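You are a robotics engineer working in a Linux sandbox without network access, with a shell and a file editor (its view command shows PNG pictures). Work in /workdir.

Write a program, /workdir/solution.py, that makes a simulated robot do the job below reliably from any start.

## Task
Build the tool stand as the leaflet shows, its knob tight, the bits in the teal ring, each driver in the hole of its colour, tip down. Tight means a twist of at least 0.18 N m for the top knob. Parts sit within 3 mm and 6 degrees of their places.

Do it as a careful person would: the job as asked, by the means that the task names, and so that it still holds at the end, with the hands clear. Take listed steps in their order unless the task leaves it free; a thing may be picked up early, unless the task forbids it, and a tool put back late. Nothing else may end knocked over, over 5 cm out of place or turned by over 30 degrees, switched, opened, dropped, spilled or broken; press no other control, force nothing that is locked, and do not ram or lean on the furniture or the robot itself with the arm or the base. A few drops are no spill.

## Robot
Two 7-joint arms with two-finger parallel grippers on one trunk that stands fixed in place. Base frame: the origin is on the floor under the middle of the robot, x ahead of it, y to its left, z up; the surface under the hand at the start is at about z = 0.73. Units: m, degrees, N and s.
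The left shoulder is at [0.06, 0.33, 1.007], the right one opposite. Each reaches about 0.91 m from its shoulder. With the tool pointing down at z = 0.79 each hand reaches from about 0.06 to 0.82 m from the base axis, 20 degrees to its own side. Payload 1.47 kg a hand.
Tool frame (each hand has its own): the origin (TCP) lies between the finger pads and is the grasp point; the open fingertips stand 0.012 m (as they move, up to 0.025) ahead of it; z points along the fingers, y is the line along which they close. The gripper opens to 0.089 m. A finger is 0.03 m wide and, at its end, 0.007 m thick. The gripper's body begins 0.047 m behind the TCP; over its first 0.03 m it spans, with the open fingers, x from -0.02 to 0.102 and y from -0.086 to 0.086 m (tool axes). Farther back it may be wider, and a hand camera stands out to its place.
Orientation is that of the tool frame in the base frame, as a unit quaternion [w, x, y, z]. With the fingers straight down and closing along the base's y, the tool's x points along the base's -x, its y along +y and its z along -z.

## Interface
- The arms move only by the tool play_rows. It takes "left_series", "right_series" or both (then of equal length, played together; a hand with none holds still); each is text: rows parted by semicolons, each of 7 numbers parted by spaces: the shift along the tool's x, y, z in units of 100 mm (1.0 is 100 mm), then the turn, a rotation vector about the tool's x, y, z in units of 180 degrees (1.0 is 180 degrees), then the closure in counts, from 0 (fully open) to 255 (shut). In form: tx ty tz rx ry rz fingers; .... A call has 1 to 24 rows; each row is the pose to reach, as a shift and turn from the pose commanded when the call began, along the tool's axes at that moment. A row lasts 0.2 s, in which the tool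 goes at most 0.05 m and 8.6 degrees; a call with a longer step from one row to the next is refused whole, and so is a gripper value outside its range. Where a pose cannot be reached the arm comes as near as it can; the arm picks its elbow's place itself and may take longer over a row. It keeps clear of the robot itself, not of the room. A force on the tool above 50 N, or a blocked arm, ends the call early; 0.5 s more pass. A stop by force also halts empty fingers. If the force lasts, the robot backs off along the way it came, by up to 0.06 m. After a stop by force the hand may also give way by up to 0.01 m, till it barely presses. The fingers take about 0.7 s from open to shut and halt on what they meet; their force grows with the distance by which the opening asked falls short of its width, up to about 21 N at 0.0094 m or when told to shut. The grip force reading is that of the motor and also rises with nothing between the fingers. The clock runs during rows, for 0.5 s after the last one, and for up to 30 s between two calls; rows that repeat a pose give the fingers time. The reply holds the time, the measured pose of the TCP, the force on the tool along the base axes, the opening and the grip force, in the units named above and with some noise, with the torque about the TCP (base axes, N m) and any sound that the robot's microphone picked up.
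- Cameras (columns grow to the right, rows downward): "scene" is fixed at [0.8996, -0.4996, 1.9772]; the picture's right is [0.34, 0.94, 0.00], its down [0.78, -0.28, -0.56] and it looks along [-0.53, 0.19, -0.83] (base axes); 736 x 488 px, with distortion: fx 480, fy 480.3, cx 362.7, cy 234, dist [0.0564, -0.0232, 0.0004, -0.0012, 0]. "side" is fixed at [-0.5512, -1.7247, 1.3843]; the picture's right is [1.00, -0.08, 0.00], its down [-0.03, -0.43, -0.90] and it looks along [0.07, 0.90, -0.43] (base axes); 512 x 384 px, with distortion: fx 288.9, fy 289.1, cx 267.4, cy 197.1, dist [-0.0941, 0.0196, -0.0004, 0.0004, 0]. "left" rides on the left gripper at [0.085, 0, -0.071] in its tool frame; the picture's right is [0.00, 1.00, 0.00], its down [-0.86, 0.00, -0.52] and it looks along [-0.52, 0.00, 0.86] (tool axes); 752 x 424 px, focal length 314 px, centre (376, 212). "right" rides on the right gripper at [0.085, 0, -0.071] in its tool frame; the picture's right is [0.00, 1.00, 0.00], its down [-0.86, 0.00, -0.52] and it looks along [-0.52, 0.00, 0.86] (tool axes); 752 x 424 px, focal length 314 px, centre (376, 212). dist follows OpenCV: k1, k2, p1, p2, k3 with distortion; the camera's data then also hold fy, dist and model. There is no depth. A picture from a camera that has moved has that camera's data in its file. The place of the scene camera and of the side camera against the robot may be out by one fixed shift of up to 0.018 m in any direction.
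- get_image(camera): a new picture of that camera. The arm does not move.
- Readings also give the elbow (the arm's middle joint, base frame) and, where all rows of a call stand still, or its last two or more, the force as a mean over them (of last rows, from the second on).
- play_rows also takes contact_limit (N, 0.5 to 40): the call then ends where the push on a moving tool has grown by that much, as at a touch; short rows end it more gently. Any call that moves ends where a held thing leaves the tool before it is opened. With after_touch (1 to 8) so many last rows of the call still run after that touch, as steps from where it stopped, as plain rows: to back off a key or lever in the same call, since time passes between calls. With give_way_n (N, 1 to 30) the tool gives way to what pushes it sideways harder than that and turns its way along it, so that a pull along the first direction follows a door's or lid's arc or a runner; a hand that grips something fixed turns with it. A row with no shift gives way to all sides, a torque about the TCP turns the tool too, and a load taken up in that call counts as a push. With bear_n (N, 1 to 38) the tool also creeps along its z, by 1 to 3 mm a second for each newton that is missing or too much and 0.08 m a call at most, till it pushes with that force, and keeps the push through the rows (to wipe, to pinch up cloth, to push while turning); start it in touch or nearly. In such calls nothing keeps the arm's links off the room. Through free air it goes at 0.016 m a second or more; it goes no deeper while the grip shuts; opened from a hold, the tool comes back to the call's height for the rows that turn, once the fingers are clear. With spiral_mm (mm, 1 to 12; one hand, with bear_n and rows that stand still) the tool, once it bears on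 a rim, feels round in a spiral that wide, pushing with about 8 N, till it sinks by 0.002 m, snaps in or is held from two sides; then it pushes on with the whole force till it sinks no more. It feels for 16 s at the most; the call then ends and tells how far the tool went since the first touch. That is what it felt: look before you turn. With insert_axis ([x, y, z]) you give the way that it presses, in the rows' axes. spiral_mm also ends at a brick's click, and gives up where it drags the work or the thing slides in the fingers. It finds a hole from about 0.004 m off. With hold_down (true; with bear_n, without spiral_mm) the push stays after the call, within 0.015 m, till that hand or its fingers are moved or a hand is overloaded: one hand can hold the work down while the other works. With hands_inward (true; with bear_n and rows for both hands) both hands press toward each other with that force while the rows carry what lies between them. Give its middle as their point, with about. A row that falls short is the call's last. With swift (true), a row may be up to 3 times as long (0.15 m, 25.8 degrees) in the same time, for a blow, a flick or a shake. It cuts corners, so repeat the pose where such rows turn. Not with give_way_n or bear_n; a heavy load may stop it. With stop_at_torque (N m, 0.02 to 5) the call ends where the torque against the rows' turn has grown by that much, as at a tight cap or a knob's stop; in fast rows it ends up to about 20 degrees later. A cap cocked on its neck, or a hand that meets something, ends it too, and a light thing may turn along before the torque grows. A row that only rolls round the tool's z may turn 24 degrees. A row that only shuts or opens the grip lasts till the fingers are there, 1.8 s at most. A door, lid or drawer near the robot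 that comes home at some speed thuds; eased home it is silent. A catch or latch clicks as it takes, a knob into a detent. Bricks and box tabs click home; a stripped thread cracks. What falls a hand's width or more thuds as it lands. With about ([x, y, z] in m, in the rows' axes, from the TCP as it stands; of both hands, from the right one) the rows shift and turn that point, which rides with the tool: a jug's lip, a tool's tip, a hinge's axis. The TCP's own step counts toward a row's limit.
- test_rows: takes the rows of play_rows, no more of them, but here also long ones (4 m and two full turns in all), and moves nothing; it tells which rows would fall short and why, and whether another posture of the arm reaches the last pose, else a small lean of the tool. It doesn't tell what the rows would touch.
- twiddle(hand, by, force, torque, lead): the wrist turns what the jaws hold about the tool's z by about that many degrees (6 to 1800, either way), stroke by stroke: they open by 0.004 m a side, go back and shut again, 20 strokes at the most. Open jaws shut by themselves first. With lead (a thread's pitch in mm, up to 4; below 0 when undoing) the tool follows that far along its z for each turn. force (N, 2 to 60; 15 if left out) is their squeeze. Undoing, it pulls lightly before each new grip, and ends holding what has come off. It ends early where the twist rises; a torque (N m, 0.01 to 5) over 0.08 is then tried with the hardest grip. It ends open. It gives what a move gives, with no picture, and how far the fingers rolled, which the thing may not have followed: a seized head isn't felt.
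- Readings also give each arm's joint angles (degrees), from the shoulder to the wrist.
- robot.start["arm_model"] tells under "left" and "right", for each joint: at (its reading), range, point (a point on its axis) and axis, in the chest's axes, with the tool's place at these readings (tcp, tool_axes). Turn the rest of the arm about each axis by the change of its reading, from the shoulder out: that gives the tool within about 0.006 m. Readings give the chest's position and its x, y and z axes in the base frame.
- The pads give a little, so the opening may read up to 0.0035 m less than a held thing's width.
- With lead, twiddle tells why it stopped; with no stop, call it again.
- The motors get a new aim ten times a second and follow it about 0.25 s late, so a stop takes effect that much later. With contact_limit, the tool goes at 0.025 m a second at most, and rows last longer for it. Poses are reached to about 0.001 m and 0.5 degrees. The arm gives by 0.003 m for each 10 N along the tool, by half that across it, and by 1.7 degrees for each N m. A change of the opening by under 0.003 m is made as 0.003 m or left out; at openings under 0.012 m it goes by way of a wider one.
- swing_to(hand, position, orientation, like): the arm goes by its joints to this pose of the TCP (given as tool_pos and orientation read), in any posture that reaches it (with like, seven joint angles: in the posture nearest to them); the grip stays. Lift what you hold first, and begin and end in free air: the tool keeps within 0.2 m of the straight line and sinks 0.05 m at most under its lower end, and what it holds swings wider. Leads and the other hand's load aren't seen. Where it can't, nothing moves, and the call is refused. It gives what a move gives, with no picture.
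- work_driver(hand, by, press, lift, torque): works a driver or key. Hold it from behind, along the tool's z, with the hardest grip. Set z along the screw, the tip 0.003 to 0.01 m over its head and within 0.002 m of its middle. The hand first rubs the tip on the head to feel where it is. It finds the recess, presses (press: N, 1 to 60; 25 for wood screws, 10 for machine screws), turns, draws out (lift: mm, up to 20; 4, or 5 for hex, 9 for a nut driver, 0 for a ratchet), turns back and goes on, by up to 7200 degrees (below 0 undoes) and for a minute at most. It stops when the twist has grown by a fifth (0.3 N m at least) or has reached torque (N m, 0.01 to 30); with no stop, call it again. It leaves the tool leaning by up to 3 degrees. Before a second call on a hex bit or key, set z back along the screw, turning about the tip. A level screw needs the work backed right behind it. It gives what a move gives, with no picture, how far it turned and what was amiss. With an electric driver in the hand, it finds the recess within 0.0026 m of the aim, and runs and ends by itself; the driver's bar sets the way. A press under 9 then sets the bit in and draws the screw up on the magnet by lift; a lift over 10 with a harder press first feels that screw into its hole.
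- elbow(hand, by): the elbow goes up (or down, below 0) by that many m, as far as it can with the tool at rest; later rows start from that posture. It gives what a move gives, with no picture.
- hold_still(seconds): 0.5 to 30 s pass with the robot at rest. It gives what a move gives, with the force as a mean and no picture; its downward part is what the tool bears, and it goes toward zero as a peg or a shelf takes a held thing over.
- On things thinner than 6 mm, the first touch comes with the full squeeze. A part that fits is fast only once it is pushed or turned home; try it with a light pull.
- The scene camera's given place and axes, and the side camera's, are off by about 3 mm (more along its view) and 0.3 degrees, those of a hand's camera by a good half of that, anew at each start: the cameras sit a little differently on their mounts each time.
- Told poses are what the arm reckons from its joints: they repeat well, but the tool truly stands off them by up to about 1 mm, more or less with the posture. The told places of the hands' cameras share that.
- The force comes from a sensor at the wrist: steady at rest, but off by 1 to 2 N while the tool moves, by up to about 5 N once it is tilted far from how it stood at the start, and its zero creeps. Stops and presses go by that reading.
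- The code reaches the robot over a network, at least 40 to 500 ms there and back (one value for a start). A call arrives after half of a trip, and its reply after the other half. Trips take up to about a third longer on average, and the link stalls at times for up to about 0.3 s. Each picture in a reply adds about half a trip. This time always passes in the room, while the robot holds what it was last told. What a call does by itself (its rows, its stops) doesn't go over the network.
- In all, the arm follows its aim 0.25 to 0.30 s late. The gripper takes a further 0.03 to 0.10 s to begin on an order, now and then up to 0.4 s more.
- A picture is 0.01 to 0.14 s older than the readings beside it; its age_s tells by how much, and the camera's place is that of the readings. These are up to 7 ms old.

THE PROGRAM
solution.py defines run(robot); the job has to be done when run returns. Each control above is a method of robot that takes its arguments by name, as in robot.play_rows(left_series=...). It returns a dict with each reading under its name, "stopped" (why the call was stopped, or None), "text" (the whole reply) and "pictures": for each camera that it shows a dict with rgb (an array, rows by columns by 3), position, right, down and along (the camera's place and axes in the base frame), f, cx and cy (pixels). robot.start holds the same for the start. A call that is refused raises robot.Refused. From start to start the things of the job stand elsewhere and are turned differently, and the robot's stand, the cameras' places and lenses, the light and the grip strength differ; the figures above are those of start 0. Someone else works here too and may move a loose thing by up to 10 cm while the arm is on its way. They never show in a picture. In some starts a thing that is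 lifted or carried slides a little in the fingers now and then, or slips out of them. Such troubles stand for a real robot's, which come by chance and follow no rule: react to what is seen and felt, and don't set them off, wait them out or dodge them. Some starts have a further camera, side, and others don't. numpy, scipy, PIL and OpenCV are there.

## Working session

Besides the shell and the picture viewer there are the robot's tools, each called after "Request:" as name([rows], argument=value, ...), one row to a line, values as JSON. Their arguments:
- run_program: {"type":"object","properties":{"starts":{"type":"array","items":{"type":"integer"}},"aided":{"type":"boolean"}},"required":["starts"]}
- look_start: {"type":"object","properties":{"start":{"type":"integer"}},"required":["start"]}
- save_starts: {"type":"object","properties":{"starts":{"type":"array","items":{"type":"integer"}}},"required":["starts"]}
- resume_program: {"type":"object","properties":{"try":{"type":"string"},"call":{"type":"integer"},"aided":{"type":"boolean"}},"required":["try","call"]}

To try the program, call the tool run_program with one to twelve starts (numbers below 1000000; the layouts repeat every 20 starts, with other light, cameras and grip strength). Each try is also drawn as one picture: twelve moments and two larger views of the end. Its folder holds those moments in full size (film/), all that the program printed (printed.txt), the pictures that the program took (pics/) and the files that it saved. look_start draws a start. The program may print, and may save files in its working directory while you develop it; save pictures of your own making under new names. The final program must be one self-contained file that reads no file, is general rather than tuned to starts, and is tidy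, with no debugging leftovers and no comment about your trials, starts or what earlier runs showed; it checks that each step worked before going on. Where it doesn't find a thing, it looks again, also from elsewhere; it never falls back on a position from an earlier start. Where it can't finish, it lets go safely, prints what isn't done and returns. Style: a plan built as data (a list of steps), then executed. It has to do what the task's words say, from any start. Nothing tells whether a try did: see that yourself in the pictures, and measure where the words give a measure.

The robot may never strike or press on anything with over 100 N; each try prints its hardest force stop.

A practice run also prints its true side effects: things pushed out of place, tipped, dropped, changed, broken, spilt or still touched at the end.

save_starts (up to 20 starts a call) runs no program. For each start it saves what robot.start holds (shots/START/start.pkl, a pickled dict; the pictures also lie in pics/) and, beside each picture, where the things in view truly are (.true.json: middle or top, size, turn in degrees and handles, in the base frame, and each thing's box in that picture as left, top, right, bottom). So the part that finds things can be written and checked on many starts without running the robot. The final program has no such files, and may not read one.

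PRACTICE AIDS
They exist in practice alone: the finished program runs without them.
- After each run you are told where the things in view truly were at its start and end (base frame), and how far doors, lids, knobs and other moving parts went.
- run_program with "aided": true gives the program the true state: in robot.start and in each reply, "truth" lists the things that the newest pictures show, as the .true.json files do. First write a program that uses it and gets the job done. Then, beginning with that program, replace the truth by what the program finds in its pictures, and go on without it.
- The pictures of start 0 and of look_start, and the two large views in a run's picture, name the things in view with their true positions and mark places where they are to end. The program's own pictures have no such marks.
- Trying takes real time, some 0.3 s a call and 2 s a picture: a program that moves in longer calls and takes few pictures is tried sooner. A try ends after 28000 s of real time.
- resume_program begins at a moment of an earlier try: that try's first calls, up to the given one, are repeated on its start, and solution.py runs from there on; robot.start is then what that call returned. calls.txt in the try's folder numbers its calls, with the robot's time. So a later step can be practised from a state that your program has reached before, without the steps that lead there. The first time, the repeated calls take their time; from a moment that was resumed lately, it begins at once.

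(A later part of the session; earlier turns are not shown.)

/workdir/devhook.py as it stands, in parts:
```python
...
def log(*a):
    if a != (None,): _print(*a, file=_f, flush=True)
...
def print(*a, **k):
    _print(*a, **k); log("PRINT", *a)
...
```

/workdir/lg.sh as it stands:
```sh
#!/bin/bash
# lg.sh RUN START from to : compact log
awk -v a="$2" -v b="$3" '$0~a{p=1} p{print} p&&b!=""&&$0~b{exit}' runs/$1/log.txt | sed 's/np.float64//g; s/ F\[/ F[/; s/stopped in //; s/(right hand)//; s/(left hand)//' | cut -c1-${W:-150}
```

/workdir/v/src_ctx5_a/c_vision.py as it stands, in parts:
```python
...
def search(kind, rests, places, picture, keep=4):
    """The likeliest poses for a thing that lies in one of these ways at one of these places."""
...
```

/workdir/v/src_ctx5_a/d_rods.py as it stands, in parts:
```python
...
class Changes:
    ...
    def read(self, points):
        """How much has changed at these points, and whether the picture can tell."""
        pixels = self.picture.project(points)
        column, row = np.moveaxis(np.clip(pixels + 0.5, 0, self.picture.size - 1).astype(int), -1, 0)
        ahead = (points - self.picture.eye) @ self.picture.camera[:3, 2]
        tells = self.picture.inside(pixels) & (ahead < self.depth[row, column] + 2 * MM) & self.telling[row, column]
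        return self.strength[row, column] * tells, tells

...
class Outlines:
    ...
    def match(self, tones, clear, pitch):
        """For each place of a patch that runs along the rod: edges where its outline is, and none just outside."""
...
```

Request:
run_program(starts=[7,8,9,10,11,12,13,14], aided=true)

```text
start 7: the program ran to its end; ended at 914 s after 412 calls; force stops 0; side effects: wd black on the floor; picture: runs/018_start7/film.png
truly, at the start (base frame, m): well disc middle [0.493, 0.115, 0.744], turned -174.0 degrees; spacer tube middle [0.497, 0.265, 0.745], turned 112.0 degrees; colour disc middle [0.679, 0.131, 0.741], turned 177.0 degrees; bit ring middle [0.456, -0.207, 0.741], turned -36.0 degrees; precision driver middle [0.664, -0.227, 0.795], turned -90.0 degrees; precision driver middle [0.626, -0.263, 0.795], turned -90.0 degrees; precision driver middle [0.664, -0.299, 0.795], turned -90.0 degrees; precision driver middle [0.626, -0.191, 0.795], turned -90.0 degrees; precision driver middle [0.626, -0.299, 0.795], turned -90.0 degrees; precision driver middle [0.664, -0.263, 0.795], turned -90.0 degrees; precision driver middle [0.626, -0.227, 0.795], turned -90.0 degrees; precision driver middle [0.664, -0.191, 0.795], turned -90.0 degrees; spare bit middle [0.548, -0.182, 0.748], turned -90.0 degrees; spare bit middle [0.548, -0.207, 0.748], turned -90.0 degrees; spare bit middle [0.548, -0.232, 0.748], turned -90.0 degrees; spare bit middle [0.548, -0.257, 0.748], turned -90.0 degrees
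truly, at the end (base frame, m): well disc middle [0.59, -0.039, 0.762], turned -89.0 degrees; colour disc middle [0.59, -0.04, 0.817], turned -90.0 degrees; bit ring middle [0.59, -0.04, 0.839], turned -90.0 degrees; precision driver middle [0.536, -0.041, 0.813], turned -71.0 degrees; precision driver middle [0.553, -0.076, 0.813], turned -140.0 degrees; precision driver middle [0.591, -0.092, 0.813], turned -77.0 degrees; precision driver middle [0.627, -0.077, 0.813], turned -90.0 degrees; precision driver middle [0.642, -0.039, 0.813], turned -49.0 degrees; precision driver middle [0.627, -0.003, 0.813], turned -90.0 degrees; precision driver middle [0.589, 0.013, 0.813], turned 49.0 degrees; precision driver middle [0.128, 0.322, 0.005], turned 115.0 degrees; spare bit middle [0.605, -0.013, 0.846], turned -120.0 degrees; spare bit middle [0.622, -0.04, 0.846], turned -180.0 degrees; spare bit middle [0.575, -0.012, 0.846], turned -59.0 degrees; spare bit middle [0.606, -0.067, 0.846], turned 120.0 degrees; spare bit middle [0.559, -0.039, 0.846], turned -19.0 degrees
put the spacer tube on the post: the left arm stopped on its way: out of reach

start 8: the program ran to its end; ended at 991 s after 424 calls; force stops 0; side effects: none; picture: runs/018_start8/film.png
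truly, at the start (base frame, m): well disc middle [0.401, 0.169, 0.744], turned -24.0 degrees; spacer tube middle [0.425, -0.028, 0.745], turned 98.0 degrees; colour disc middle [0.585, 0.251, 0.741], turned 78.0 degrees; bit ring middle [0.681, -0.322, 0.741], turned -19.0 degrees; precision driver middle [0.614, -0.177, 0.795], turned -90.0 degrees; precision driver middle [0.576, -0.213, 0.795], turned -90.0 degrees; precision driver middle [0.614, -0.249, 0.795], turned -90.0 degrees; precision driver middle [0.576, -0.141, 0.795], turned -90.0 degrees; precision driver middle [0.576, -0.249, 0.795], turned -90.0 degrees; precision driver middle [0.614, -0.213, 0.795], turned -90.0 degrees; precision driver middle [0.576, -0.177, 0.795], turned -90.0 degrees; precision driver middle [0.614, -0.141, 0.795], turned -90.0 degrees; spare bit middle [0.498, -0.132, 0.748], turned -90.0 degrees; spare bit middle [0.498, -0.157, 0.748], turned -90.0 degrees; spare bit middle [0.498, -0.182, 0.748], turned -90.0 degrees; spare bit middle [0.498, -0.207, 0.748], turned -90.0 degrees
truly, at the end (base frame, m): well disc middle [0.54, 0.01, 0.762], turned -90.0 degrees; spacer tube middle [0.54, 0.01, 0.791], turned 170.0 degrees; colour disc middle [0.54, 0.01, 0.817], turned -90.0 degrees; bit ring middle [0.54, 0.01, 0.839], turned -90.0 degrees; precision driver middle [0.486, 0.009, 0.813], turned -40.0 degrees; precision driver middle [0.501, -0.027, 0.813], turned -30.0 degrees; precision driver middle [0.539, -0.042, 0.813], turned -61.0 degrees; precision driver middle [0.576, -0.027, 0.813], turned -70.0 degrees; precision driver middle [0.592, 0.009, 0.813], turned -140.0 degrees; precision driver middle [0.577, 0.047, 0.813], turned -23.0 degrees; precision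 driver middle [0.541, 0.064, 0.813], turned -16.0 degrees; precision driver middle [0.52, 0.052, 0.817], turned -84.0 degrees; spare bit middle [0.556, 0.037, 0.846], turned -130.0 degrees; spare bit middle [0.571, 0.009, 0.846], turned 129.0 degrees; spare bit middle [0.525, 0.037, 0.846], turned -61.0 degrees; spare bit middle [0.555, -0.018, 0.846], turned 110.0 degrees
put the matching driver in hole 4: the driver 8 did not go home
put the matching driver in hole 4: the driver 8 did not go home
put the matching driver in hole 4: the driver 8 did not go home
FAILED put the matching driver in hole 4

start 9: the program ran to its end; ended at 890 s after 401 calls; force stops 0; side effects: wd black on the floor; picture: runs/018_start9/film.png
truly, at the start (base frame, m): well disc middle [0.313, 0.161, 0.744], turned -100.0 degrees; spacer tube middle [0.276, -0.024, 0.745], turned 145.0 degrees; colour disc middle [0.482, 0.148, 0.741], turned -172.0 degrees; bit ring middle [0.284, -0.177, 0.741], turned 151.0 degrees; precision driver middle [0.514, -0.227, 0.795], turned -90.0 degrees; precision driver middle [0.476, -0.263, 0.795], turned -90.0 degrees; precision driver middle [0.514, -0.299, 0.795], turned -90.0 degrees; precision driver middle [0.476, -0.191, 0.795], turned -90.0 degrees; precision driver middle [0.476, -0.299, 0.795], turned -90.0 degrees; precision driver middle [0.514, -0.263, 0.795], turned -90.0 degrees; precision driver middle [0.476, -0.227, 0.795], turned -90.0 degrees; precision driver middle [0.514, -0.191, 0.795], turned -90.0 degrees; spare bit middle [0.398, -0.183, 0.748], turned -90.0 degrees; spare bit middle [0.398, -0.208, 0.748], turned -90.0 degrees; spare bit middle [0.398, -0.233, 0.748], turned -90.0 degrees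; spare bit middle [0.398, -0.258, 0.748], turned -90.0 degrees
truly, at the end (base frame, m): well disc middle [0.44, -0.041, 0.762], turned -91.0 degrees; spacer tube middle [0.44, -0.039, 0.791], turned -106.0 degrees; colour disc middle [0.44, -0.04, 0.817], turned -90.0 degrees; bit ring middle [0.44, -0.04, 0.839], turned -90.0 degrees; precision driver middle [0.388, -0.04, 0.813], turned -61.0 degrees; precision driver middle [0.402, -0.077, 0.813], turned -52.0 degrees; precision driver middle [0.441, -0.093, 0.813], turned -60.0 degrees; precision driver middle [0.477, -0.077, 0.813], turned -80.0 degrees; precision driver middle [0.493, -0.04, 0.813], turned -50.0 degrees; precision driver middle [0.478, -0.003, 0.813], turned -20.0 degrees; precision driver middle [0.44, 0.014, 0.813], turned -48.0 degrees; precision driver middle [-0.277, 0.646, 0.005], turned -151.0 degrees; spare bit middle [0.456, -0.013, 0.846], turned -160.0 degrees; spare bit middle [0.472, -0.04, 0.846], turned 159.0 degrees; spare bit middle [0.425, -0.013, 0.846], turned -60.0 degrees; spare bit middle [0.456, -0.067, 0.846], turned 89.0 degrees

start 10: the program ran to its end; ended at 1026 s after 489 calls; force stops 0; side effects: none; picture: runs/018_start10/film.png
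truly, at the start (base frame, m): well disc middle [0.284, 0.367, 0.744], turned 88.0 degrees; colour disc middle [0.478, 0.273, 0.741], turned -177.0 degrees; bit ring middle [0.298, 0.033, 0.741], turned -166.0 degrees; precision driver middle [0.514, -0.077, 0.795], turned -90.0 degrees; precision driver middle [0.476, -0.113, 0.795], turned -90.0 degrees; precision driver middle [0.514, -0.149, 0.795], turned -90.0 degrees; precision driver middle [0.476, -0.041, 0.795], turned -90.0 degrees; precision driver middle [0.476, -0.149, 0.795], turned -90.0 degrees; precision driver middle [0.514, -0.113, 0.795], turned -90.0 degrees; precision driver middle [0.476, -0.077, 0.795], turned -90.0 degrees; precision driver middle [0.514, -0.041, 0.795], turned -90.0 degrees; spare bit middle [0.398, -0.032, 0.748], turned -90.0 degrees; spare bit middle [0.398, -0.057, 0.748], turned -90.0 degrees; spare bit middle [0.398, -0.082, 0.748], turned -90.0 degrees; spare bit middle [0.398, -0.107, 0.748], turned -90.0 degrees; spare bit middle [0.398, -0.132, 0.748], turned -90.0 degrees
truly, at the end (base frame, m): well disc middle [0.438, 0.111, 0.762], turned -89.0 degrees; colour disc middle [0.438, 0.111, 0.817], turned -89.0 degrees; bit ring middle [0.438, 0.111, 0.839], turned -89.0 degrees; precision driver middle [0.364, 0.11, 0.79], turned -100.0 degrees; precision driver middle [0.402, 0.073, 0.813], turned 170.0 degrees; precision driver middle [0.44, 0.059, 0.813], turned -40.0 degrees; precision driver middle [0.492, 0.112, 0.813], turned -11.0 degrees; precision driver middle [0.474, 0.149, 0.813], turned 49.0 degrees; precision driver middle [0.437, 0.164, 0.813], turned -120.0 degrees; precision driver middle [0.288, 0.331, 0.735], turned -61.0 degrees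; spare bit middle [0.467, 0.109, 0.846], turned -165.0 degrees; spare bit middle [0.409, 0.11, 0.846], turned 14.0 degrees; top knob middle [0.285, -0.04, 0.744], turned -5.0 degrees; vibration motor middle [0.29, -0.36, 0.743], turned -90.0 degrees; small camera middle [0.38, -0.36, 0.743], turned -90.0 degrees; large camera middle [0.29, -0.305, 0.744], turned -90.0 degrees
put the colour disc on the post: the colour disc slipped out of the fingers
screw the knob tight: the left arm stopped on its way: stopped in row 6 (left hand): the held thing left the tool; the commanded pose is now the measured one
screw the knob tight: the knob is not where it was
screw the knob tight: the knob is nowhere to be seen
FAILED screw the knob tight
put the matching driver in hole 5: the driver 7 did not go home

start 11: the program ran to its end; ended at 1717 s after 835 calls; force stops 0; side effects: none; picture: runs/018_start11/film.png
truly, at the start (base frame, m): well disc middle [0.293, 0.269, 0.744], turned -112.0 degrees; spacer tube middle [0.289, 0.052, 0.745], turned -2.0 degrees; colour disc middle [0.5, 0.271, 0.741], turned -107.0 degrees; bit ring middle [0.326, -0.038, 0.741], turned -20.0 degrees; precision driver middle [0.514, -0.077, 0.795], turned -90.0 degrees; precision driver middle [0.476, -0.113, 0.795], turned -90.0 degrees; precision driver middle [0.514, -0.149, 0.795], turned -90.0 degrees; precision driver middle [0.476, -0.041, 0.795], turned -90.0 degrees; precision driver middle [0.476, -0.149, 0.795], turned -90.0 degrees; precision driver middle [0.514, -0.113, 0.795], turned -90.0 degrees; precision driver middle [0.476, -0.077, 0.795], turned -90.0 degrees; precision driver middle [0.514, -0.041, 0.795], turned -90.0 degrees; spare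 bit middle [0.398, -0.032, 0.748], turned -90.0 degrees; spare bit middle [0.398, -0.057, 0.748], turned -90.0 degrees; spare bit middle [0.398, -0.082, 0.748], turned -90.0 degrees; spare bit middle [0.398, -0.107, 0.748], turned -90.0 degrees
truly, at the end (base frame, m): well disc middle [0.441, 0.111, 0.762], turned -90.0 degrees; colour disc middle [0.44, 0.11, 0.817], turned -89.0 degrees; bit ring middle [0.44, 0.11, 0.839], turned -90.0 degrees; precision driver middle [0.388, 0.11, 0.813], turned -70.0 degrees; precision driver middle [0.402, 0.072, 0.813], turned -99.0 degrees; precision driver middle [0.44, 0.056, 0.813], turned -40.0 degrees; precision driver middle [0.478, 0.072, 0.813], turned -110.0 degrees; precision driver middle [0.493, 0.111, 0.813], turned -50.0 degrees; precision driver middle [0.476, 0.148, 0.813], turned -126.0 degrees; precision driver middle [0.439, 0.162, 0.813], turned -135.0 degrees; precision driver middle [0.192, 0.346, 0.734], turned 147.0 degrees; spare bit middle [0.472, 0.11, 0.846], turned -159.0 degrees; spare bit middle [0.425, 0.136, 0.846], turned -30.0 degrees; spare bit middle [0.398, -0.157, 0.748], turned -96.0 degrees; top knob middle [0.25, -0.174, 0.741], turned -142.0 degrees; vibration motor middle [0.29, -0.36, 0.743], turned -90.0 degrees
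screw the knob tight: the knob is nowhere to be seen
screw the knob tight: the knob is nowhere to be seen
screw the knob tight: the knob is nowhere to be seen
FAILED screw the knob tight
put bit 3 in the teal ring: the left arm stopped on its way: stopped in row 7 (left hand): the held thing left the tool; the commanded pose is now the measured one
put bit 1 in the teal ring: the bit 1 slipped out of the fingers
put bit 1 in the teal ring: there is no room to grip the bit 1
put bit 1 in the teal ring: there is no room to grip the bit 1
FAILED put bit 1 in the teal ring
put the matching driver in hole 4: the driver 8 did not go home

start 12: the program ran to its end; ended at 1528 s after 654 calls; force stops 0; side effects: none; picture: runs/018_start12/film.png
truly, at the start (base frame, m): well disc middle [0.404, 0.235, 0.744], turned -85.0 degrees; spacer tube middle [0.385, 0.005, 0.745], turned 177.0 degrees; colour disc middle [0.648, 0.295, 0.741], turned 74.0 degrees; bit ring middle [0.353, -0.171, 0.741], turned -129.0 degrees; precision driver middle [0.614, -0.127, 0.795], turned -90.0 degrees; precision driver middle [0.576, -0.163, 0.795], turned -90.0 degrees; precision driver middle [0.614, -0.199, 0.795], turned -90.0 degrees; precision driver middle [0.576, -0.091, 0.795], turned -90.0 degrees; precision driver middle [0.576, -0.199, 0.795], turned -90.0 degrees; precision driver middle [0.614, -0.163, 0.795], turned -90.0 degrees; precision driver middle [0.576, -0.127, 0.795], turned -90.0 degrees; precision driver middle [0.614, -0.091, 0.795], turned -90.0 degrees; spare bit middle [0.498, -0.082, 0.748], turned -90.0 degrees; spare bit middle [0.498, -0.107, 0.748], turned -90.0 degrees; spare bit middle [0.498, -0.132, 0.748], turned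 -90.0 degrees; spare bit middle [0.498, -0.157, 0.748], turned -90.0 degrees
truly, at the end (base frame, m): well disc middle [0.54, 0.06, 0.762], turned -91.0 degrees; spacer tube middle [0.539, 0.06, 0.791], turned -143.0 degrees; colour disc middle [0.54, 0.06, 0.817], turned -90.0 degrees; bit ring middle [0.54, 0.06, 0.839], turned -89.0 degrees; precision driver middle [0.487, 0.059, 0.813], turned -66.0 degrees; precision driver middle [0.502, 0.023, 0.813], turned -68.0 degrees; precision driver middle [0.54, 0.007, 0.813], turned -60.0 degrees; precision driver middle [0.577, 0.023, 0.813], turned -89.0 degrees; precision driver middle [0.593, 0.061, 0.813], turned 141.0 degrees; precision driver middle [0.576, 0.098, 0.813], turned 21.0 degrees; precision driver middle [0.539, 0.112, 0.813], turned -10.0 degrees; precision driver middle [0.355, 0.297, 0.735], turned 141.0 degrees; spare bit middle [0.555, 0.087, 0.846], turned -120.0 degrees; spare bit middle [0.571, 0.061, 0.846], turned -169.0 degrees; spare bit middle [0.524, 0.087, 0.846], turned -85.0 degrees; spare bit middle [0.556, 0.033, 0.846], turned 110.0 degrees
put the colour disc on the post: the left arm stopped on its way: stopped in row 6 (left hand): the held thing left the tool; the commanded pose is now the measured one
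put bit 4 in the teal ring: the right arm stopped on its way: stopped in row 4 (right hand): the held thing left the tool; the commanded pose is now the measured one
put bit 4 in the teal ring: the fingers missed the bit 4
put the matching driver in hole 4: the driver 8 did not go home

start 13: the program ran to its end; ended at 1076 s after 442 calls; force stops 0; side effects: wd black on the floor; picture: runs/018_start13/film.png
truly, at the start (base frame, m): well disc middle [0.381, 0.133, 0.744], turned 69.0 degrees; spacer tube middle [0.349, -0.131, 0.745], turned -38.0 degrees; colour disc middle [0.577, 0.203, 0.741], turned -22.0 degrees; bit ring middle [0.392, -0.243, 0.741], turned -167.0 degrees; precision driver middle [0.614, -0.177, 0.795], turned -90.0 degrees; precision driver middle [0.576, -0.213, 0.795], turned -90.0 degrees; precision driver middle [0.614, -0.249, 0.795], turned -90.0 degrees; precision driver middle [0.576, -0.141, 0.795], turned -90.0 degrees; precision driver middle [0.576, -0.249, 0.795], turned -90.0 degrees; precision driver middle [0.614, -0.213, 0.795], turned -90.0 degrees; precision driver middle [0.576, -0.177, 0.795], turned -90.0 degrees; precision driver middle [0.614, -0.141, 0.795], turned -90.0 degrees; spare bit middle [0.498, -0.132, 0.748], turned -90.0 degrees; spare bit middle [0.498, -0.157, 0.748], turned -90.0 degrees; spare bit middle [0.498, -0.182, 0.748], turned -90.0 degrees; spare bit middle [0.498, -0.207, 0.748], turned -90.0 degrees
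truly, at the end (base frame, m): well disc middle [0.54, 0.011, 0.762], turned -90.0 degrees; spacer tube middle [0.539, 0.011, 0.791], turned -109.0 degrees; colour disc middle [0.54, 0.01, 0.817], turned -91.0 degrees; bit ring middle [0.54, 0.01, 0.839], turned -91.0 degrees; precision driver middle [0.487, 0.012, 0.813], turned -70.0 degrees; precision driver middle [0.503, -0.026, 0.813], turned -100.0 degrees; precision driver middle [0.538, -0.043, 0.813], turned -40.0 degrees; precision driver middle [0.577, -0.029, 0.813], turned -80.0 degrees; precision driver middle [0.594, 0.009, 0.813], turned 148.0 degrees; precision driver middle [0.579, 0.047, 0.813], turned -10.0 degrees; precision driver middle [0.541, 0.064, 0.813], turned 3.0 degrees; precision driver middle [-0.079, 0.493, 0.005], turned -10.0 degrees; spare bit middle [0.554, 0.036, 0.846], turned -136.0 degrees; spare bit middle [0.569, 0.008, 0.846], turned 134.0 degrees; spare bit middle [0.525, 0.035, 0.846], turned -76.0 degrees; spare bit middle [0.556, -0.014, 0.846], turned 76.0 degrees
put the teal ring on the post: the teal ring slipped out of the fingers
screw the knob tight: the fingers met something on their way to the knob
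screw the knob tight: the fingers met something on their way to the knob
screw the knob tight: the fingers met something on their way to the knob
FAILED screw the knob tight
put the matching driver in hole 4: the driver 8 did not go home

start 14: the program ran to its end; ended at 938 s after 467 calls; force stops 0; side effects: none; picture: runs/018_start14/film.png
truly, at the start (base frame, m): well disc middle [0.284, 0.221, 0.744], turned -95.0 degrees; spacer tube middle [0.327, -0.264, 0.745], turned 160.0 degrees; colour disc middle [0.481, 0.262, 0.741], turned -83.0 degrees; bit ring middle [0.303, -0.085, 0.741], turned 113.0 degrees; precision driver middle [0.514, -0.177, 0.795], turned -90.0 degrees; precision driver middle [0.476, -0.213, 0.795], turned -90.0 degrees; precision driver middle [0.514, -0.249, 0.795], turned -90.0 degrees; precision driver middle [0.476, -0.141, 0.795], turned -90.0 degrees; precision driver middle [0.476, -0.249, 0.795], turned -90.0 degrees; precision driver middle [0.514, -0.213, 0.795], turned -90.0 degrees; precision driver middle [0.476, -0.177, 0.795], turned -90.0 degrees; precision driver middle [0.514, -0.141, 0.795], turned -90.0 degrees; spare bit middle [0.398, -0.132, 0.748], turned -90.0 degrees; spare bit middle [0.398, -0.157, 0.748], turned -90.0 degrees; spare bit middle [0.398, -0.182, 0.748], turned -90.0 degrees; spare bit middle [0.398, -0.207, 0.748], turned -90.0 degrees
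truly, at the end (base frame, m): well disc middle [0.44, 0.01, 0.762], turned -90.0 degrees; spacer tube middle [0.44, 0.011, 0.791], turned 88.0 degrees; colour disc middle [0.44, 0.01, 0.817], turned -89.0 degrees; bit ring middle [0.44, 0.01, 0.839], turned -89.0 degrees; precision driver middle [0.388, 0.008, 0.813], turned -40.0 degrees; precision driver middle [0.402, -0.028, 0.813], turned -28.0 degrees; precision driver middle [0.442, -0.043, 0.813], turned -43.0 degrees; precision driver middle [0.478, -0.026, 0.813], turned -80.0 degrees; precision driver middle [0.494, 0.012, 0.813], turned -50.0 degrees; precision driver middle [0.477, 0.049, 0.813], turned -28.0 degrees; precision driver middle [0.438, 0.064, 0.813], turned -44.0 degrees; precision driver middle [0.396, 0.081, 0.735], turned -60.0 degrees; spare bit middle [0.458, 0.038, 0.846], turned -165.0 degrees; spare bit middle [0.469, 0.013, 0.846], turned -126.0 degrees; spare bit middle [0.425, 0.04, 0.846], turned -73.0 degrees; spare bit middle [0.453, -0.016, 0.846], turned 106.0 degrees
screw the knob tight: there is no room to grip the knob
screw the knob tight: there is no room to grip the knob
screw the knob tight: there is no room to grip the knob
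FAILED screw the knob tight
put bit 4 in the teal ring: the right arm stopped on its way: stopped in row 4 (right hand): the held thing left the tool; the commanded pose is now the measured one
put the matching driver in hole 4: the driver 8 did not go home
```

```bash
cd /workdir; grep -h "^real" runs/018_*/log.txt; W=200 ./lg.sh 018_start7 "== put the matching driver in hole 4" "== put the matching driver in hole 8"; grep -h "^colours" runs/018_*/log.txt
```

```text
real 1141 cpu 219
real 1573 cpu 318
real 1422 cpu 268
real 1050 cpu 173
real 1028 cpu 183
real 974 cpu 163
real 1049 cpu 168
real 944 cpu 161
== put the matching driver in hole 4
   state s328
option 4.0 True right 320 Grip(height=(101.5), tilt=0, offset=0, depth=0, cost=0.0)
   #332 t774 play8 r [0.6627, -0.1918, 0.8935] o0.02 F[0.7, 0.7, 0.0] J[5, 33, 10, 84, -6, 63, -123] 
   #333 pic right 
  fit ['rack'] [ 0.3 -0.1 -0.1 -0.  -0.   0. ] 0.87 406
   #334 t777 play9 r [0.664, -0.1905, 0.8596] o0.02 F[0.7, 0.6, 0.0] J[5, 35, 10, 86, -7, 59, -123] 
   #335 t778 play2 r [0.664, -0.1905, 0.8596] o0.0117 F[0.6, 0.4, 0.0] J[5, 35, 10, 86, -7, 59, -123] 
gripped 0.0117 [0.6 0.4 0. ]
   #336 t780 play6 r [0.6642, -0.1909, 0.9159] o0.0117 F[1.0, 0.4, -0.4] J[5, 32, 11, 82, -6, 67, -124] 
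   #337 pic right TRUE-held(tool) [ 0.6  0.4 -0. ] tilt 1 mine 0 dyaw 40
  fit [''] [-2.1 -0.1  0.2  0.2  0.6  0. ] 0.92 101
   #339 t784 play12 r [0.5509, -0.0021, 0.9511] o0.0117 F[0.6, 0.4, 0.1] J[15, 25, 24, 88, -11, 68, -140] 
   #340 pic right TRUE-held(tool) [2.  0.7 0.1] tilt 0 mine 0 dyaw 40
  fit [''] [-1.5  0.   0.5 -0.2 -8.2 -0. ] 0.86 97
  fit ['base'] [ 0.3  0.3 -0.  -0.  -0.   0. ] 0.77 623
  fit ['colour disc'] [-0.1 -0.   0.1 -0.   0.  -0. ] 0.8 276
   #341 t790 play24 r [0.5507, -0.0019, 0.8816] o0.0117 F[-1.1, 1.7, 0.5] J[16, 34, 21, 85, -8, 69, -143] 
   #342 t792 play8 r [0.5516, -0.0023, 0.8754] o0.0117 F[-0.2, 1.5, 0.6] J[16, 35, 21, 85, -8, 69, -142] 
lower False [ 0.59  0.11 -3.53] [-0.2  1.5  0.6] [0.   0.24 0.01]
   #343 t794 play2 r [0.5516, -0.0025, 0.8754] o0.02 F[0.8, 0.5, 0.0] J[16, 35, 21, 85, -8, 69, -142]  heard: thud
   #344 t795 play5 r [0.5512, -0.003, 0.9202] o0.02 F[0.9, 0.5, -0.1] J[16, 33, 22, 81, -8, 75, -143]  heard: thud
   #345 pic right 
  fit ['base'] [-0.   0.1 -0.1 -0.  -0.   0. ] 0.74 538
  fit ['driver 8'] [ 0.   0.   0.5 -0.1  0.1  0. ] 0.48 85
== put the matching driver in hole 8
colours ['blue', 'purple', 'white', 'black', 'red', 'orange', 'yellow', 'green']
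colours ['blue', 'orange', 'white', 'green', 'yellow', 'purple', 'red', 'black']
colours ['blue', 'purple', 'white', 'black', 'red', 'orange', 'yellow', 'green']
colours ['blue', 'orange', 'white', 'green', 'yellow', 'purple', 'red', 'black']
colours ['blue', 'purple', 'white', 'black', 'red', 'orange', 'yellow', 'green']
colours ['blue', 'orange', 'white', 'green', 'yellow', 'purple', 'red', 'black']
colours ['blue', 'purple', 'white', 'black', 'red', 'orange', 'yellow', 'green']
colours ['blue', 'orange', 'white', 'green', 'yellow', 'purple', 'red', 'black']
colours ['blue', 'purple', 'white', 'black', 'red', 'orange', 'yellow', 'green']
colours ['blue', 'orange', 'white', 'green', 'yellow', 'purple', 'red', 'black']
colours ['blue', 'purple', 'white', 'black', 'red', 'orange', 'yellow', 'green']
colours ['blue', 'orange', 'white', 'green', 'yellow', 'purple', 'red', 'black']
colours ['blue', 'purple', 'white', 'black', 'red', 'orange', 'yellow', 'green']
colours ['blue', 'orange', 'white', 'green', 'yellow', 'purple', 'red', 'black']
colours ['blue', 'purple', 'white', 'black', 'red', 'orange', 'yellow', 'green']
colours ['blue', 'orange', 'white', 'green', 'yellow', 'purple', 'red', 'black']
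```

```bash
cd /workdir; cat > v/held.py <<'E'
import sys,re,glob
for f in sorted(glob.glob(f'runs/{sys.argv[1]}_start*/log.txt')):
    print(f); L=open(f).read().split('\n'); out=[]
    for i,l in enumerate(L):
        if l.startswith('=='):
            if out and flag: print('  ',' | '.join(out))
            out=[l[3:].replace('put the ','').replace('matching driver in ','').replace(' on the post','').replace(' in the teal ring','')]; flag=0
        m=re.search(r'TRUE-held\(tool\) \[(.*?)\] tilt (\S+) mine (\S+)',l)
        if m:
            v=[float(x) for x in m[1].split()]; s=f"T{v} {m[2]}/{m[3]}"
            if max(map(abs,v))>1.4 or abs(float(m[2])-float(m[3]))>2: flag=1
            m=re.match(r"  fit \[''\] \[(.*?)\] (\S+)",L[i+1])
            if m:
                w=[float(x) for x in m[1].split()]; s+=f" f{[w[0],w[2],w[4]]}@{m[2]}"
                if max(map(abs,w))>2: flag=1
            out.append(s.replace(', ',' '))
        if l.startswith('PRINT'): out.append('!!'+l.split(': ',1)[1][:25]); flag=1
E
python3 v/held.py 018 | cut -c1-260
```

```text
runs/018_start10/log.txt
   well disc | T[2.1 -0.6 -0.7] 0/0 f[0.4 -0.1 -0.1]@0.71 | T[-0.2 -0.7 -0.0] 0/0 f[-0.0 0.2 0.6]@0.68
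   spacer tube | T[-1.6 -0.8 -0.5] 0/0 f[-0.7 0.9 -0.7]@0.76 | T[0.5 -1.3 -0.4] 1/0 f[-0.0 0.1 0.0]@0.76
   colour disc | T[-0.9 -0.3 19.6] 0/0 | !!the colour disc slipped o | T[-0.0 -1.0 -0.4] 0/0 f[0.2 -0.5 0.1]@0.78 | T[0.4 -1.2 -0.4] 0/0 f[0.0 -0.1 0.0]@0.75
   teal ring | T[-0.7 -0.4 0.2] 0/0 f[0.0 -0.0 -0.1]@0.82 | T[-0.1 -1.6 0.2] 0/0 f[-0.2 0.2 -0.0]@0.84
   screw the knob tight | !!the left arm stopped on i | !!the knob is not where it  | !!the knob is nowhere to be
   put bit 5 | T[1.4 -1.1 -0.8] 0/0 | T[-0.1 -0.1 -1.8] 1/0
   put bit 3 | T[-0.7 -0.6 -1.2] 0/0 | T[1.5 -0.5 -0.7] 0/0
   put bit 1 | T[1.3 0.3 -1.1] 0/0 | T[10.1 26.0 19.5] 17/0
   hole 2 | T[-0.6 -1.0 -0.6] 1/0 f[-2.5 -0.2 -1.7]@0.78 | T[5.2 -0.3 -0.7] 2/0 f[0.0 -0.0 0.9]@0.69
   hole 3 | T[0.9 -1.7 -0.6] 1/0 f[0.7 -1.2 2.9]@0.76 | T[-3.4 -0.3 0.4] 3/0 f[-1.1 0.9 -2.0]@0.86
   hole 1 | T[0.3 -1.3 -0.4] 0/0 f[-0.3 0.5 -0.1]@0.87 | T[3.1 0.7 0.6] 1/0 f[-0.4 0.3 -0.3]@0.89
   hole 4 | T[-1.3 -1.1 -0.8] 1/0 f[-2.3 1.0 -2.0]@0.8 | T[2.5 0.3 -0.8] 3/0 f[-3.8 1.9 -3.8]@0.7
   hole 8 | T[0.1 -0.0 -0.5] 1/0 f[-0.2 1.4 -0.0]@0.83 | T[2.7 -1.3 -2.3] 1/0 f[-0.7 0.5 0.2]@0.78
   hole 5 | T[-0.4 -0.6 -0.9] 1/0 f[-2.1 0.8 -1.6]@0.78 | T[2.7 -0.0 -2.6] 3/0 f[-0.9 -1.0 0.8]@0.62 | !!the driver 7 did not go h | T[5.2 1.1 -3.2] 5/0 f[-1.1 -1.2 1.9]@0.64
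   hole 7 | T[0.1 0.4 -0.7] 1/0 f[-1.1 0.6 -0.2]@0.92 | T[1.9 0.3 -1.3] 1/0 f[-0.8 -0.4 1.3]@0.92
runs/018_start11/log.txt
   spacer tube | T[-0.0 0.0 -0.6] 0/0 f[-0.7 1.0 -0.7]@0.8 | T[1.1 -0.4 -1.6] 1/0 f[1.5 -2.1 -0.9]@0.81
   screw the knob tight | !!the knob is nowhere to be | !!the knob is nowhere to be | !!the knob is nowhere to be
   put bit 3 | T[0.3 -0.3 -1.5] 1/0 | !!the left arm stopped on i | T[2.9 -0.1 -1.3] 90/90 | T[1.2 0.7 -0.2] 92/90 | T[0.4 -1.2 -0.8] 90/90 | T[0.6 0.2 0.0] 45/45 | T[2.1 0.6 -3.0] 45/45 | T[1.2 -0.3 -4.1] 0/0
   put bit 2 | T[1.8 0.2 -0.4] 0/0 | T[2.3 0.4 -0.4] 0/0
   put bit 1 | T[0.9 0.5 20.0] 0/0 | !!the bit 1 slipped out of  | !!there is no room to grip  | !!there is no room to grip 
   hole 2 | T[0.1 -0.5 -0.7] 1/0 f[-1.1 0.3 1.4]@0.84 | T[0.0 -0.4 -1.6] 1/0 f[-1.5 -0.5 -0.0]@0.9
   hole 3 | T[1.4 -0.2 -1.2] 0/0 f[0.8 -0.0 2.3]@0.77 | T[-1.8 0.3 -0.6] 3/0 f[-0.8 -0.2 -0.0]@0.8
   hole 1 | T[1.4 0.6 0.2] 1/0 f[-0.2 -0.2 -0.5]@0.94 | T[2.1 0.8 -0.5] 1/0 f[-0.2 -0.7 0.4]@0.88
   hole 4 | T[-0.2 -0.2 -0.7] 1/0 f[-1.5 0.9 -0.5]@0.9 | T[1.6 0.4 -1.3] 1/0 f[-3.4 0.9 -2.1]@0.75 | !!the driver 8 did not go h | T[10.2 0.1 -4.7] 6/0 f[-0.5 -1.1 -0.1]@0.72
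   hole 7 | T[1.1 -0.1 -0.2] 1/0 f[-1.4 -1.0 0.3]@0.89 | T[1.4 1.5 0.6] 0/0 f[-0.0 0.1 0.7]@0.92
runs/018_start12/log.txt
   colour disc | T[0.2 -0.5 -0.4] 0/0 f[0.2 -0.2 0.4]@0.8 | !!the left arm stopped on i | T[-0.2 -0.3 -1.4] 0/0 f[-0.0 0.0 0.1]@0.79 | T[-0.1 -0.4 -0.5] 0/0 f[-0.2 0.1 0.1]@0.74
   put bit 4 | T[0.6 0.7 -0.7] 0/0 | !!the right arm stopped on  | !!the fingers missed the bi | T[1.4 -0.2 -1.2] 90/90 | T[0.2 -0.7 -0.2] 92/90 | T[0.1 -0.0 -0.7] 47/45 | T[0.9 -0.8 -3.0] 47/45 | T[1.6 1.0 -3.9] 2/0
   put bit 2 | T[128.0 183.1 -79.5] 0/0 | T[-21.0 25.1 19.5] 0/0
   put bit 1 | T[228.2 98.6 -78.3] 0/0 | T[15.8 27.7 17.7] 0/0
   hole 2 | T[2.2 0.4 -0.6] 0/0 f[-2.1 1.1 -4.1]@0.78 | T[6.2 0.7 -1.9] 4/0 f[0.9 -1.3 3.0]@0.81
   hole 3 | T[1.3 0.7 -0.5] 0/0 f[0.5 -0.7 2.8]@0.78 | T[-2.4 -0.1 0.7] 3/0 f[0.0 0.6 -1.5]@0.79
   hole 1 | T[0.6 1.5 -0.1] 1/0 f[-0.4 -0.3 -0.6]@0.91 | T[2.1 -0.4 -0.1] 0/0 f[-0.1 0.1 -2.4]@0.84
   hole 4 | T[-0.4 0.7 -0.5] 1/0 f[-2.0 -0.2 -0.5]@0.8 | T[2.1 1.2 -0.3] 1/0 f[-1.5 0.9 -1.9]@0.73 | !!the driver 8 did not go h | T[4.4 -0.3 -3.6] 3/0 f[-1.9 -0.3 -3.2]@0.73
   hole 8 | T[1.5 0.7 -0.1] 1/0 f[-0.0 0.6 -0.3]@0.82 | T[1.8 0.9 -1.0] 0/0 f[0.2 0.1 -0.3]@0.9
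   hole 5 | T[-1.4 1.4 0.1] 1/0 f[-1.6 0.4 -0.1]@0.87 | T[0.1 0.1 -1.0] 1/0 f[0.3 -1.3 3.4]@0.79
   hole 7 | T[0.3 0.9 -0.3] 1/0 f[-1.3 0.9 0.2]@0.94 | T[0.8 0.8 -1.8] 1/0 f[-0.3 0.2 1.1]@0.91
runs/018_start13/log.txt
   spacer tube | T[-0.3 -0.6 0.9] 0/0 f[-1.0 1.1 -0.8]@0.77 | T[0.6 0.3 -1.7] 1/0 f[-0.6 0.0 1.7]@0.63
   teal ring | T[-3.8 0.2 20.5] 0/0 | !!the teal ring slipped out | T[0.7 1.0 0.3] 0/0 f[0.4 -0.3 -0.1]@0.81 | T[-0.6 -0.6 0.6] 0/0 f[-0.1 0.1 0.0]@0.83
   screw the knob tight | !!the fingers met something | !!the fingers met something | !!the fingers met something
   put bit 1 | T[0.6 1.1 -0.3] 0/0 | T[-0.2 29.8 18.5] 0/0
   hole 3 | T[-0.1 0.5 0.5] 0/0 f[0.6 -0.5 2.4]@0.68 | T[-2.7 0.2 0.3] 2/0 f[-0.2 1.5 0.0]@0.77
   hole 1 | T[0.0 1.1 -1.3] 0/1 f[-1.7 0.0 -1.2]@0.79 | T[3.0 0.1 -0.3] 2/1 f[0.9 -0.2 3.0]@0.81
   hole 4 | T[-0.4 1.4 -0.4] 1/0 f[-1.3 0.9 -1.1]@0.91 | T[1.5 -0.4 -1.2] 2/0 f[-1.9 -0.6 -1.5]@0.68 | !!the driver 8 did not go h | T[6.5 -0.6 -2.7] 4/0 f[0.1 -0.0 -5.8]@0.74
   hole 8 | T[0.6 1.5 -1.1] 1/0 f[0.6 0.6 1.3]@0.8 | T[-1.1 -0.3 -1.2] 2/0 f[-0.4 -0.1 -1.3]@0.94
   hole 5 | T[-1.0 -0.2 0.1] 1/0 f[-2.2 -0.5 -0.2]@0.88 | T[1.7 -1.3 0.5] 1/0 f[-0.2 -0.4 1.4]@0.86
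   hole 7 | T[0.2 0.6 -0.7] 1/0 f[-2.0 -0.7 -1.4]@0.84 | T[2.6 -0.3 -0.2] 2/0 f[0.3 -0.4 2.2]@0.93
runs/018_start14/log.txt
   spacer tube | T[-0.7 -0.0 0.2] 0/0 f[-1.3 0.9 1.4]@0.73 | T[1.5 0.0 -1.1] 2/0 f[-0.3 -0.1 -0.2]@0.65
   screw the knob tight | !!there is no room to grip  | !!there is no room to grip  | !!there is no room to grip 
   put bit 4 | T[1.1 0.2 -1.0] 0/0 | !!the right arm stopped on  | T[0.3 -0.5 -0.2] 1/0 | T[0.5 0.2 -0.2] 0/0
   put bit 1 | T[0.1 -0.1 -0.9] 0/0 | T[-5.7 26.9 18.9] 12/0
   hole 3 | T[1.0 -0.5 -0.4] 1/0 f[0.9 -0.2 2.2]@0.87 | T[-1.4 -0.4 -0.5] 3/0 f[-0.2 1.2 0.6]@0.83
   hole 4 | T[-0.2 -0.5 -0.9] 0/0 f[-1.1 0.7 -0.4]@0.88 | T[1.3 -0.0 -1.0] 1/0 f[-1.6 -0.8 -1.5]@0.74 | !!the driver 8 did not go h | T[4.3 -0.8 -2.6] 2/0 f[-1.8 -0.8 -2.2]@0.73
runs/018_start7/log.txt
   spacer tube | !!the left arm stopped on i | T[0.2 0.7 0.7] 0/0 f[-1.0 1.1 -0.9]@0.8 | T[1.4 0.3 -1.0] 1/0 f[1.4 -1.8 -0.5]@0.75
   put bit 6 | T[1.8 0.9 -0.0] 0/0 | T[1.2 -0.2 0.1] 0/0
   put bit 4 | T[1.9 0.9 -0.1] 0/0 | T[1.2 1.1 -0.1] 0/0
   put bit 3 | T[1.7 0.1 -0.1] 0/0 | T[0.8 -0.2 0.4] 0/0
   put bit 2 | T[1.9 1.0 -0.3] 1/0 | T[1.4 0.6 0.1] 0/0
   put bit 1 | T[1.8 0.3 0.7] 0/0 | T[9.6 29.5 17.5] 0/0
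   hole 2 | T[0.3 0.7 -0.9] 0/0 f[-1.5 -0.0 0.3]@0.89 | T[2.0 0.3 -0.8] 0/0 f[-0.9 0.4 -1.4]@0.87
   hole 1 | T[1.9 0.8 -0.4] 1/0 f[-0.3 0.4 -0.1]@0.92 | T[2.5 0.7 -0.3] 1/0 f[-0.1 0.1 0.6]@0.9
   hole 4 | T[0.6 0.4 -0.0] 1/0 f[-2.1 0.2 0.6]@0.92 | T[2.0 0.7 0.1] 0/0 f[-1.5 0.5 -8.2]@0.86
   hole 8 | T[1.6 0.8 -0.5] 1/0 f[0.3 0.8 0.9]@0.84 | T[0.9 0.6 -1.3] 1/0 f[-0.5 -0.0 -0.9]@0.95
   hole 5 | T[-0.7 0.1 -0.4] 1/0 f[-1.2 0.6 -0.4]@0.92 | T[1.5 0.5 -0.1] 1/0 f[0.3 -0.2 2.9]@0.75
   hole 7 | T[0.2 0.6 0.2] 1/0 f[-1.6 -0.7 -0.3]@0.88 | T[2.0 0.6 0.1] 1/0 f[-0.2 0.1 1.5]@0.9
runs/018_start8/log.txt
   spacer tube | T[1.0 -0.6 -0.8] 0/0 f[-0.7 0.8 -0.7]@0.8 | T[2.1 -0.1 -0.7] 1/0 f[1.4 -1.9 -0.9]@0.83
   put bit 6 | T[0.8 0.9 -0.3] 0/0 | T[1.5 0.5 -0.9] 0/0
   put bit 2 | T[0.9 1.1 -0.4] 1/0 | T[-1.0 0.4 2.0] 1/0
   put bit 1 | T[0.6 0.4 -0.3] 0/0 | T[4.2 30.5 18.3] 0/0
   hole 3 | T[0.5 0.9 -0.4] 0/0 f[0.8 -1.5 2.4]@0.87 | T[-3.7 0.5 1.5] 3/0 f[-0.4 0.4 -1.1]@0.84
   hole 1 | T[0.5 0.0 -0.3] 1/0 f[-1.8 -0.9 -0.2]@0.76 | T[2.0 -0.6 0.6] 1/0 f[2.6 -0.2 -0.0]@0.79
   hole 4 | T[-0.7 0.9 0.2] 1/0 f[-1.3 -0.9 0.4]@0.86 | T[0.1 0.3 0.2] 0/0 f[-1.7 0.8 -2.9]@0.66 | !!the driver 8 did not go h | T[4.4 1.0 -2.3] 3/0 f[-1.0 -1.1 -0.3]@0.69 | !!the driver 8 did not go h | T[7.6 -0.0 -2.5] 6/0 f[0.0 -1.6 3.0]@0.73 | !!the driver
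runs/018_start9/log.txt
   put bit 2 | T[182.4 130.3 -77.2] 0/0 | T[-15.5 27.7 17.1] 0/1
   put bit 1 | T[227.9 98.6 -77.6] 0/0 | T[15.9 28.7 18.4] 0/0
   hole 2 | T[0.8 0.5 -1.0] 0/0 f[0.3 0.6 1.5]@0.85 | T[-1.9 -0.1 -0.2] 1/0 f[-0.6 0.4 -1.4]@0.91
   hole 3 | T[1.6 -0.1 -0.9] 1/1 f[1.0 0.1 1.9]@0.82 | T[-1.7 -0.1 -0.8] 2/0 f[0.0 0.1 0.5]@0.8
   hole 4 | T[0.2 1.4 -0.0] 1/0 f[-1.6 -0.5 0.2]@0.86 | T[0.8 0.4 0.1] 1/0 f[-0.8 -0.2 -7.6]@0.79
   hole 5 | T[-0.3 0.5 -0.5] 1/0 f[-1.4 0.7 0.2]@0.94 | T[0.2 -0.0 -1.4] 1/0 f[0.6 -0.5 2.5]@0.79
```

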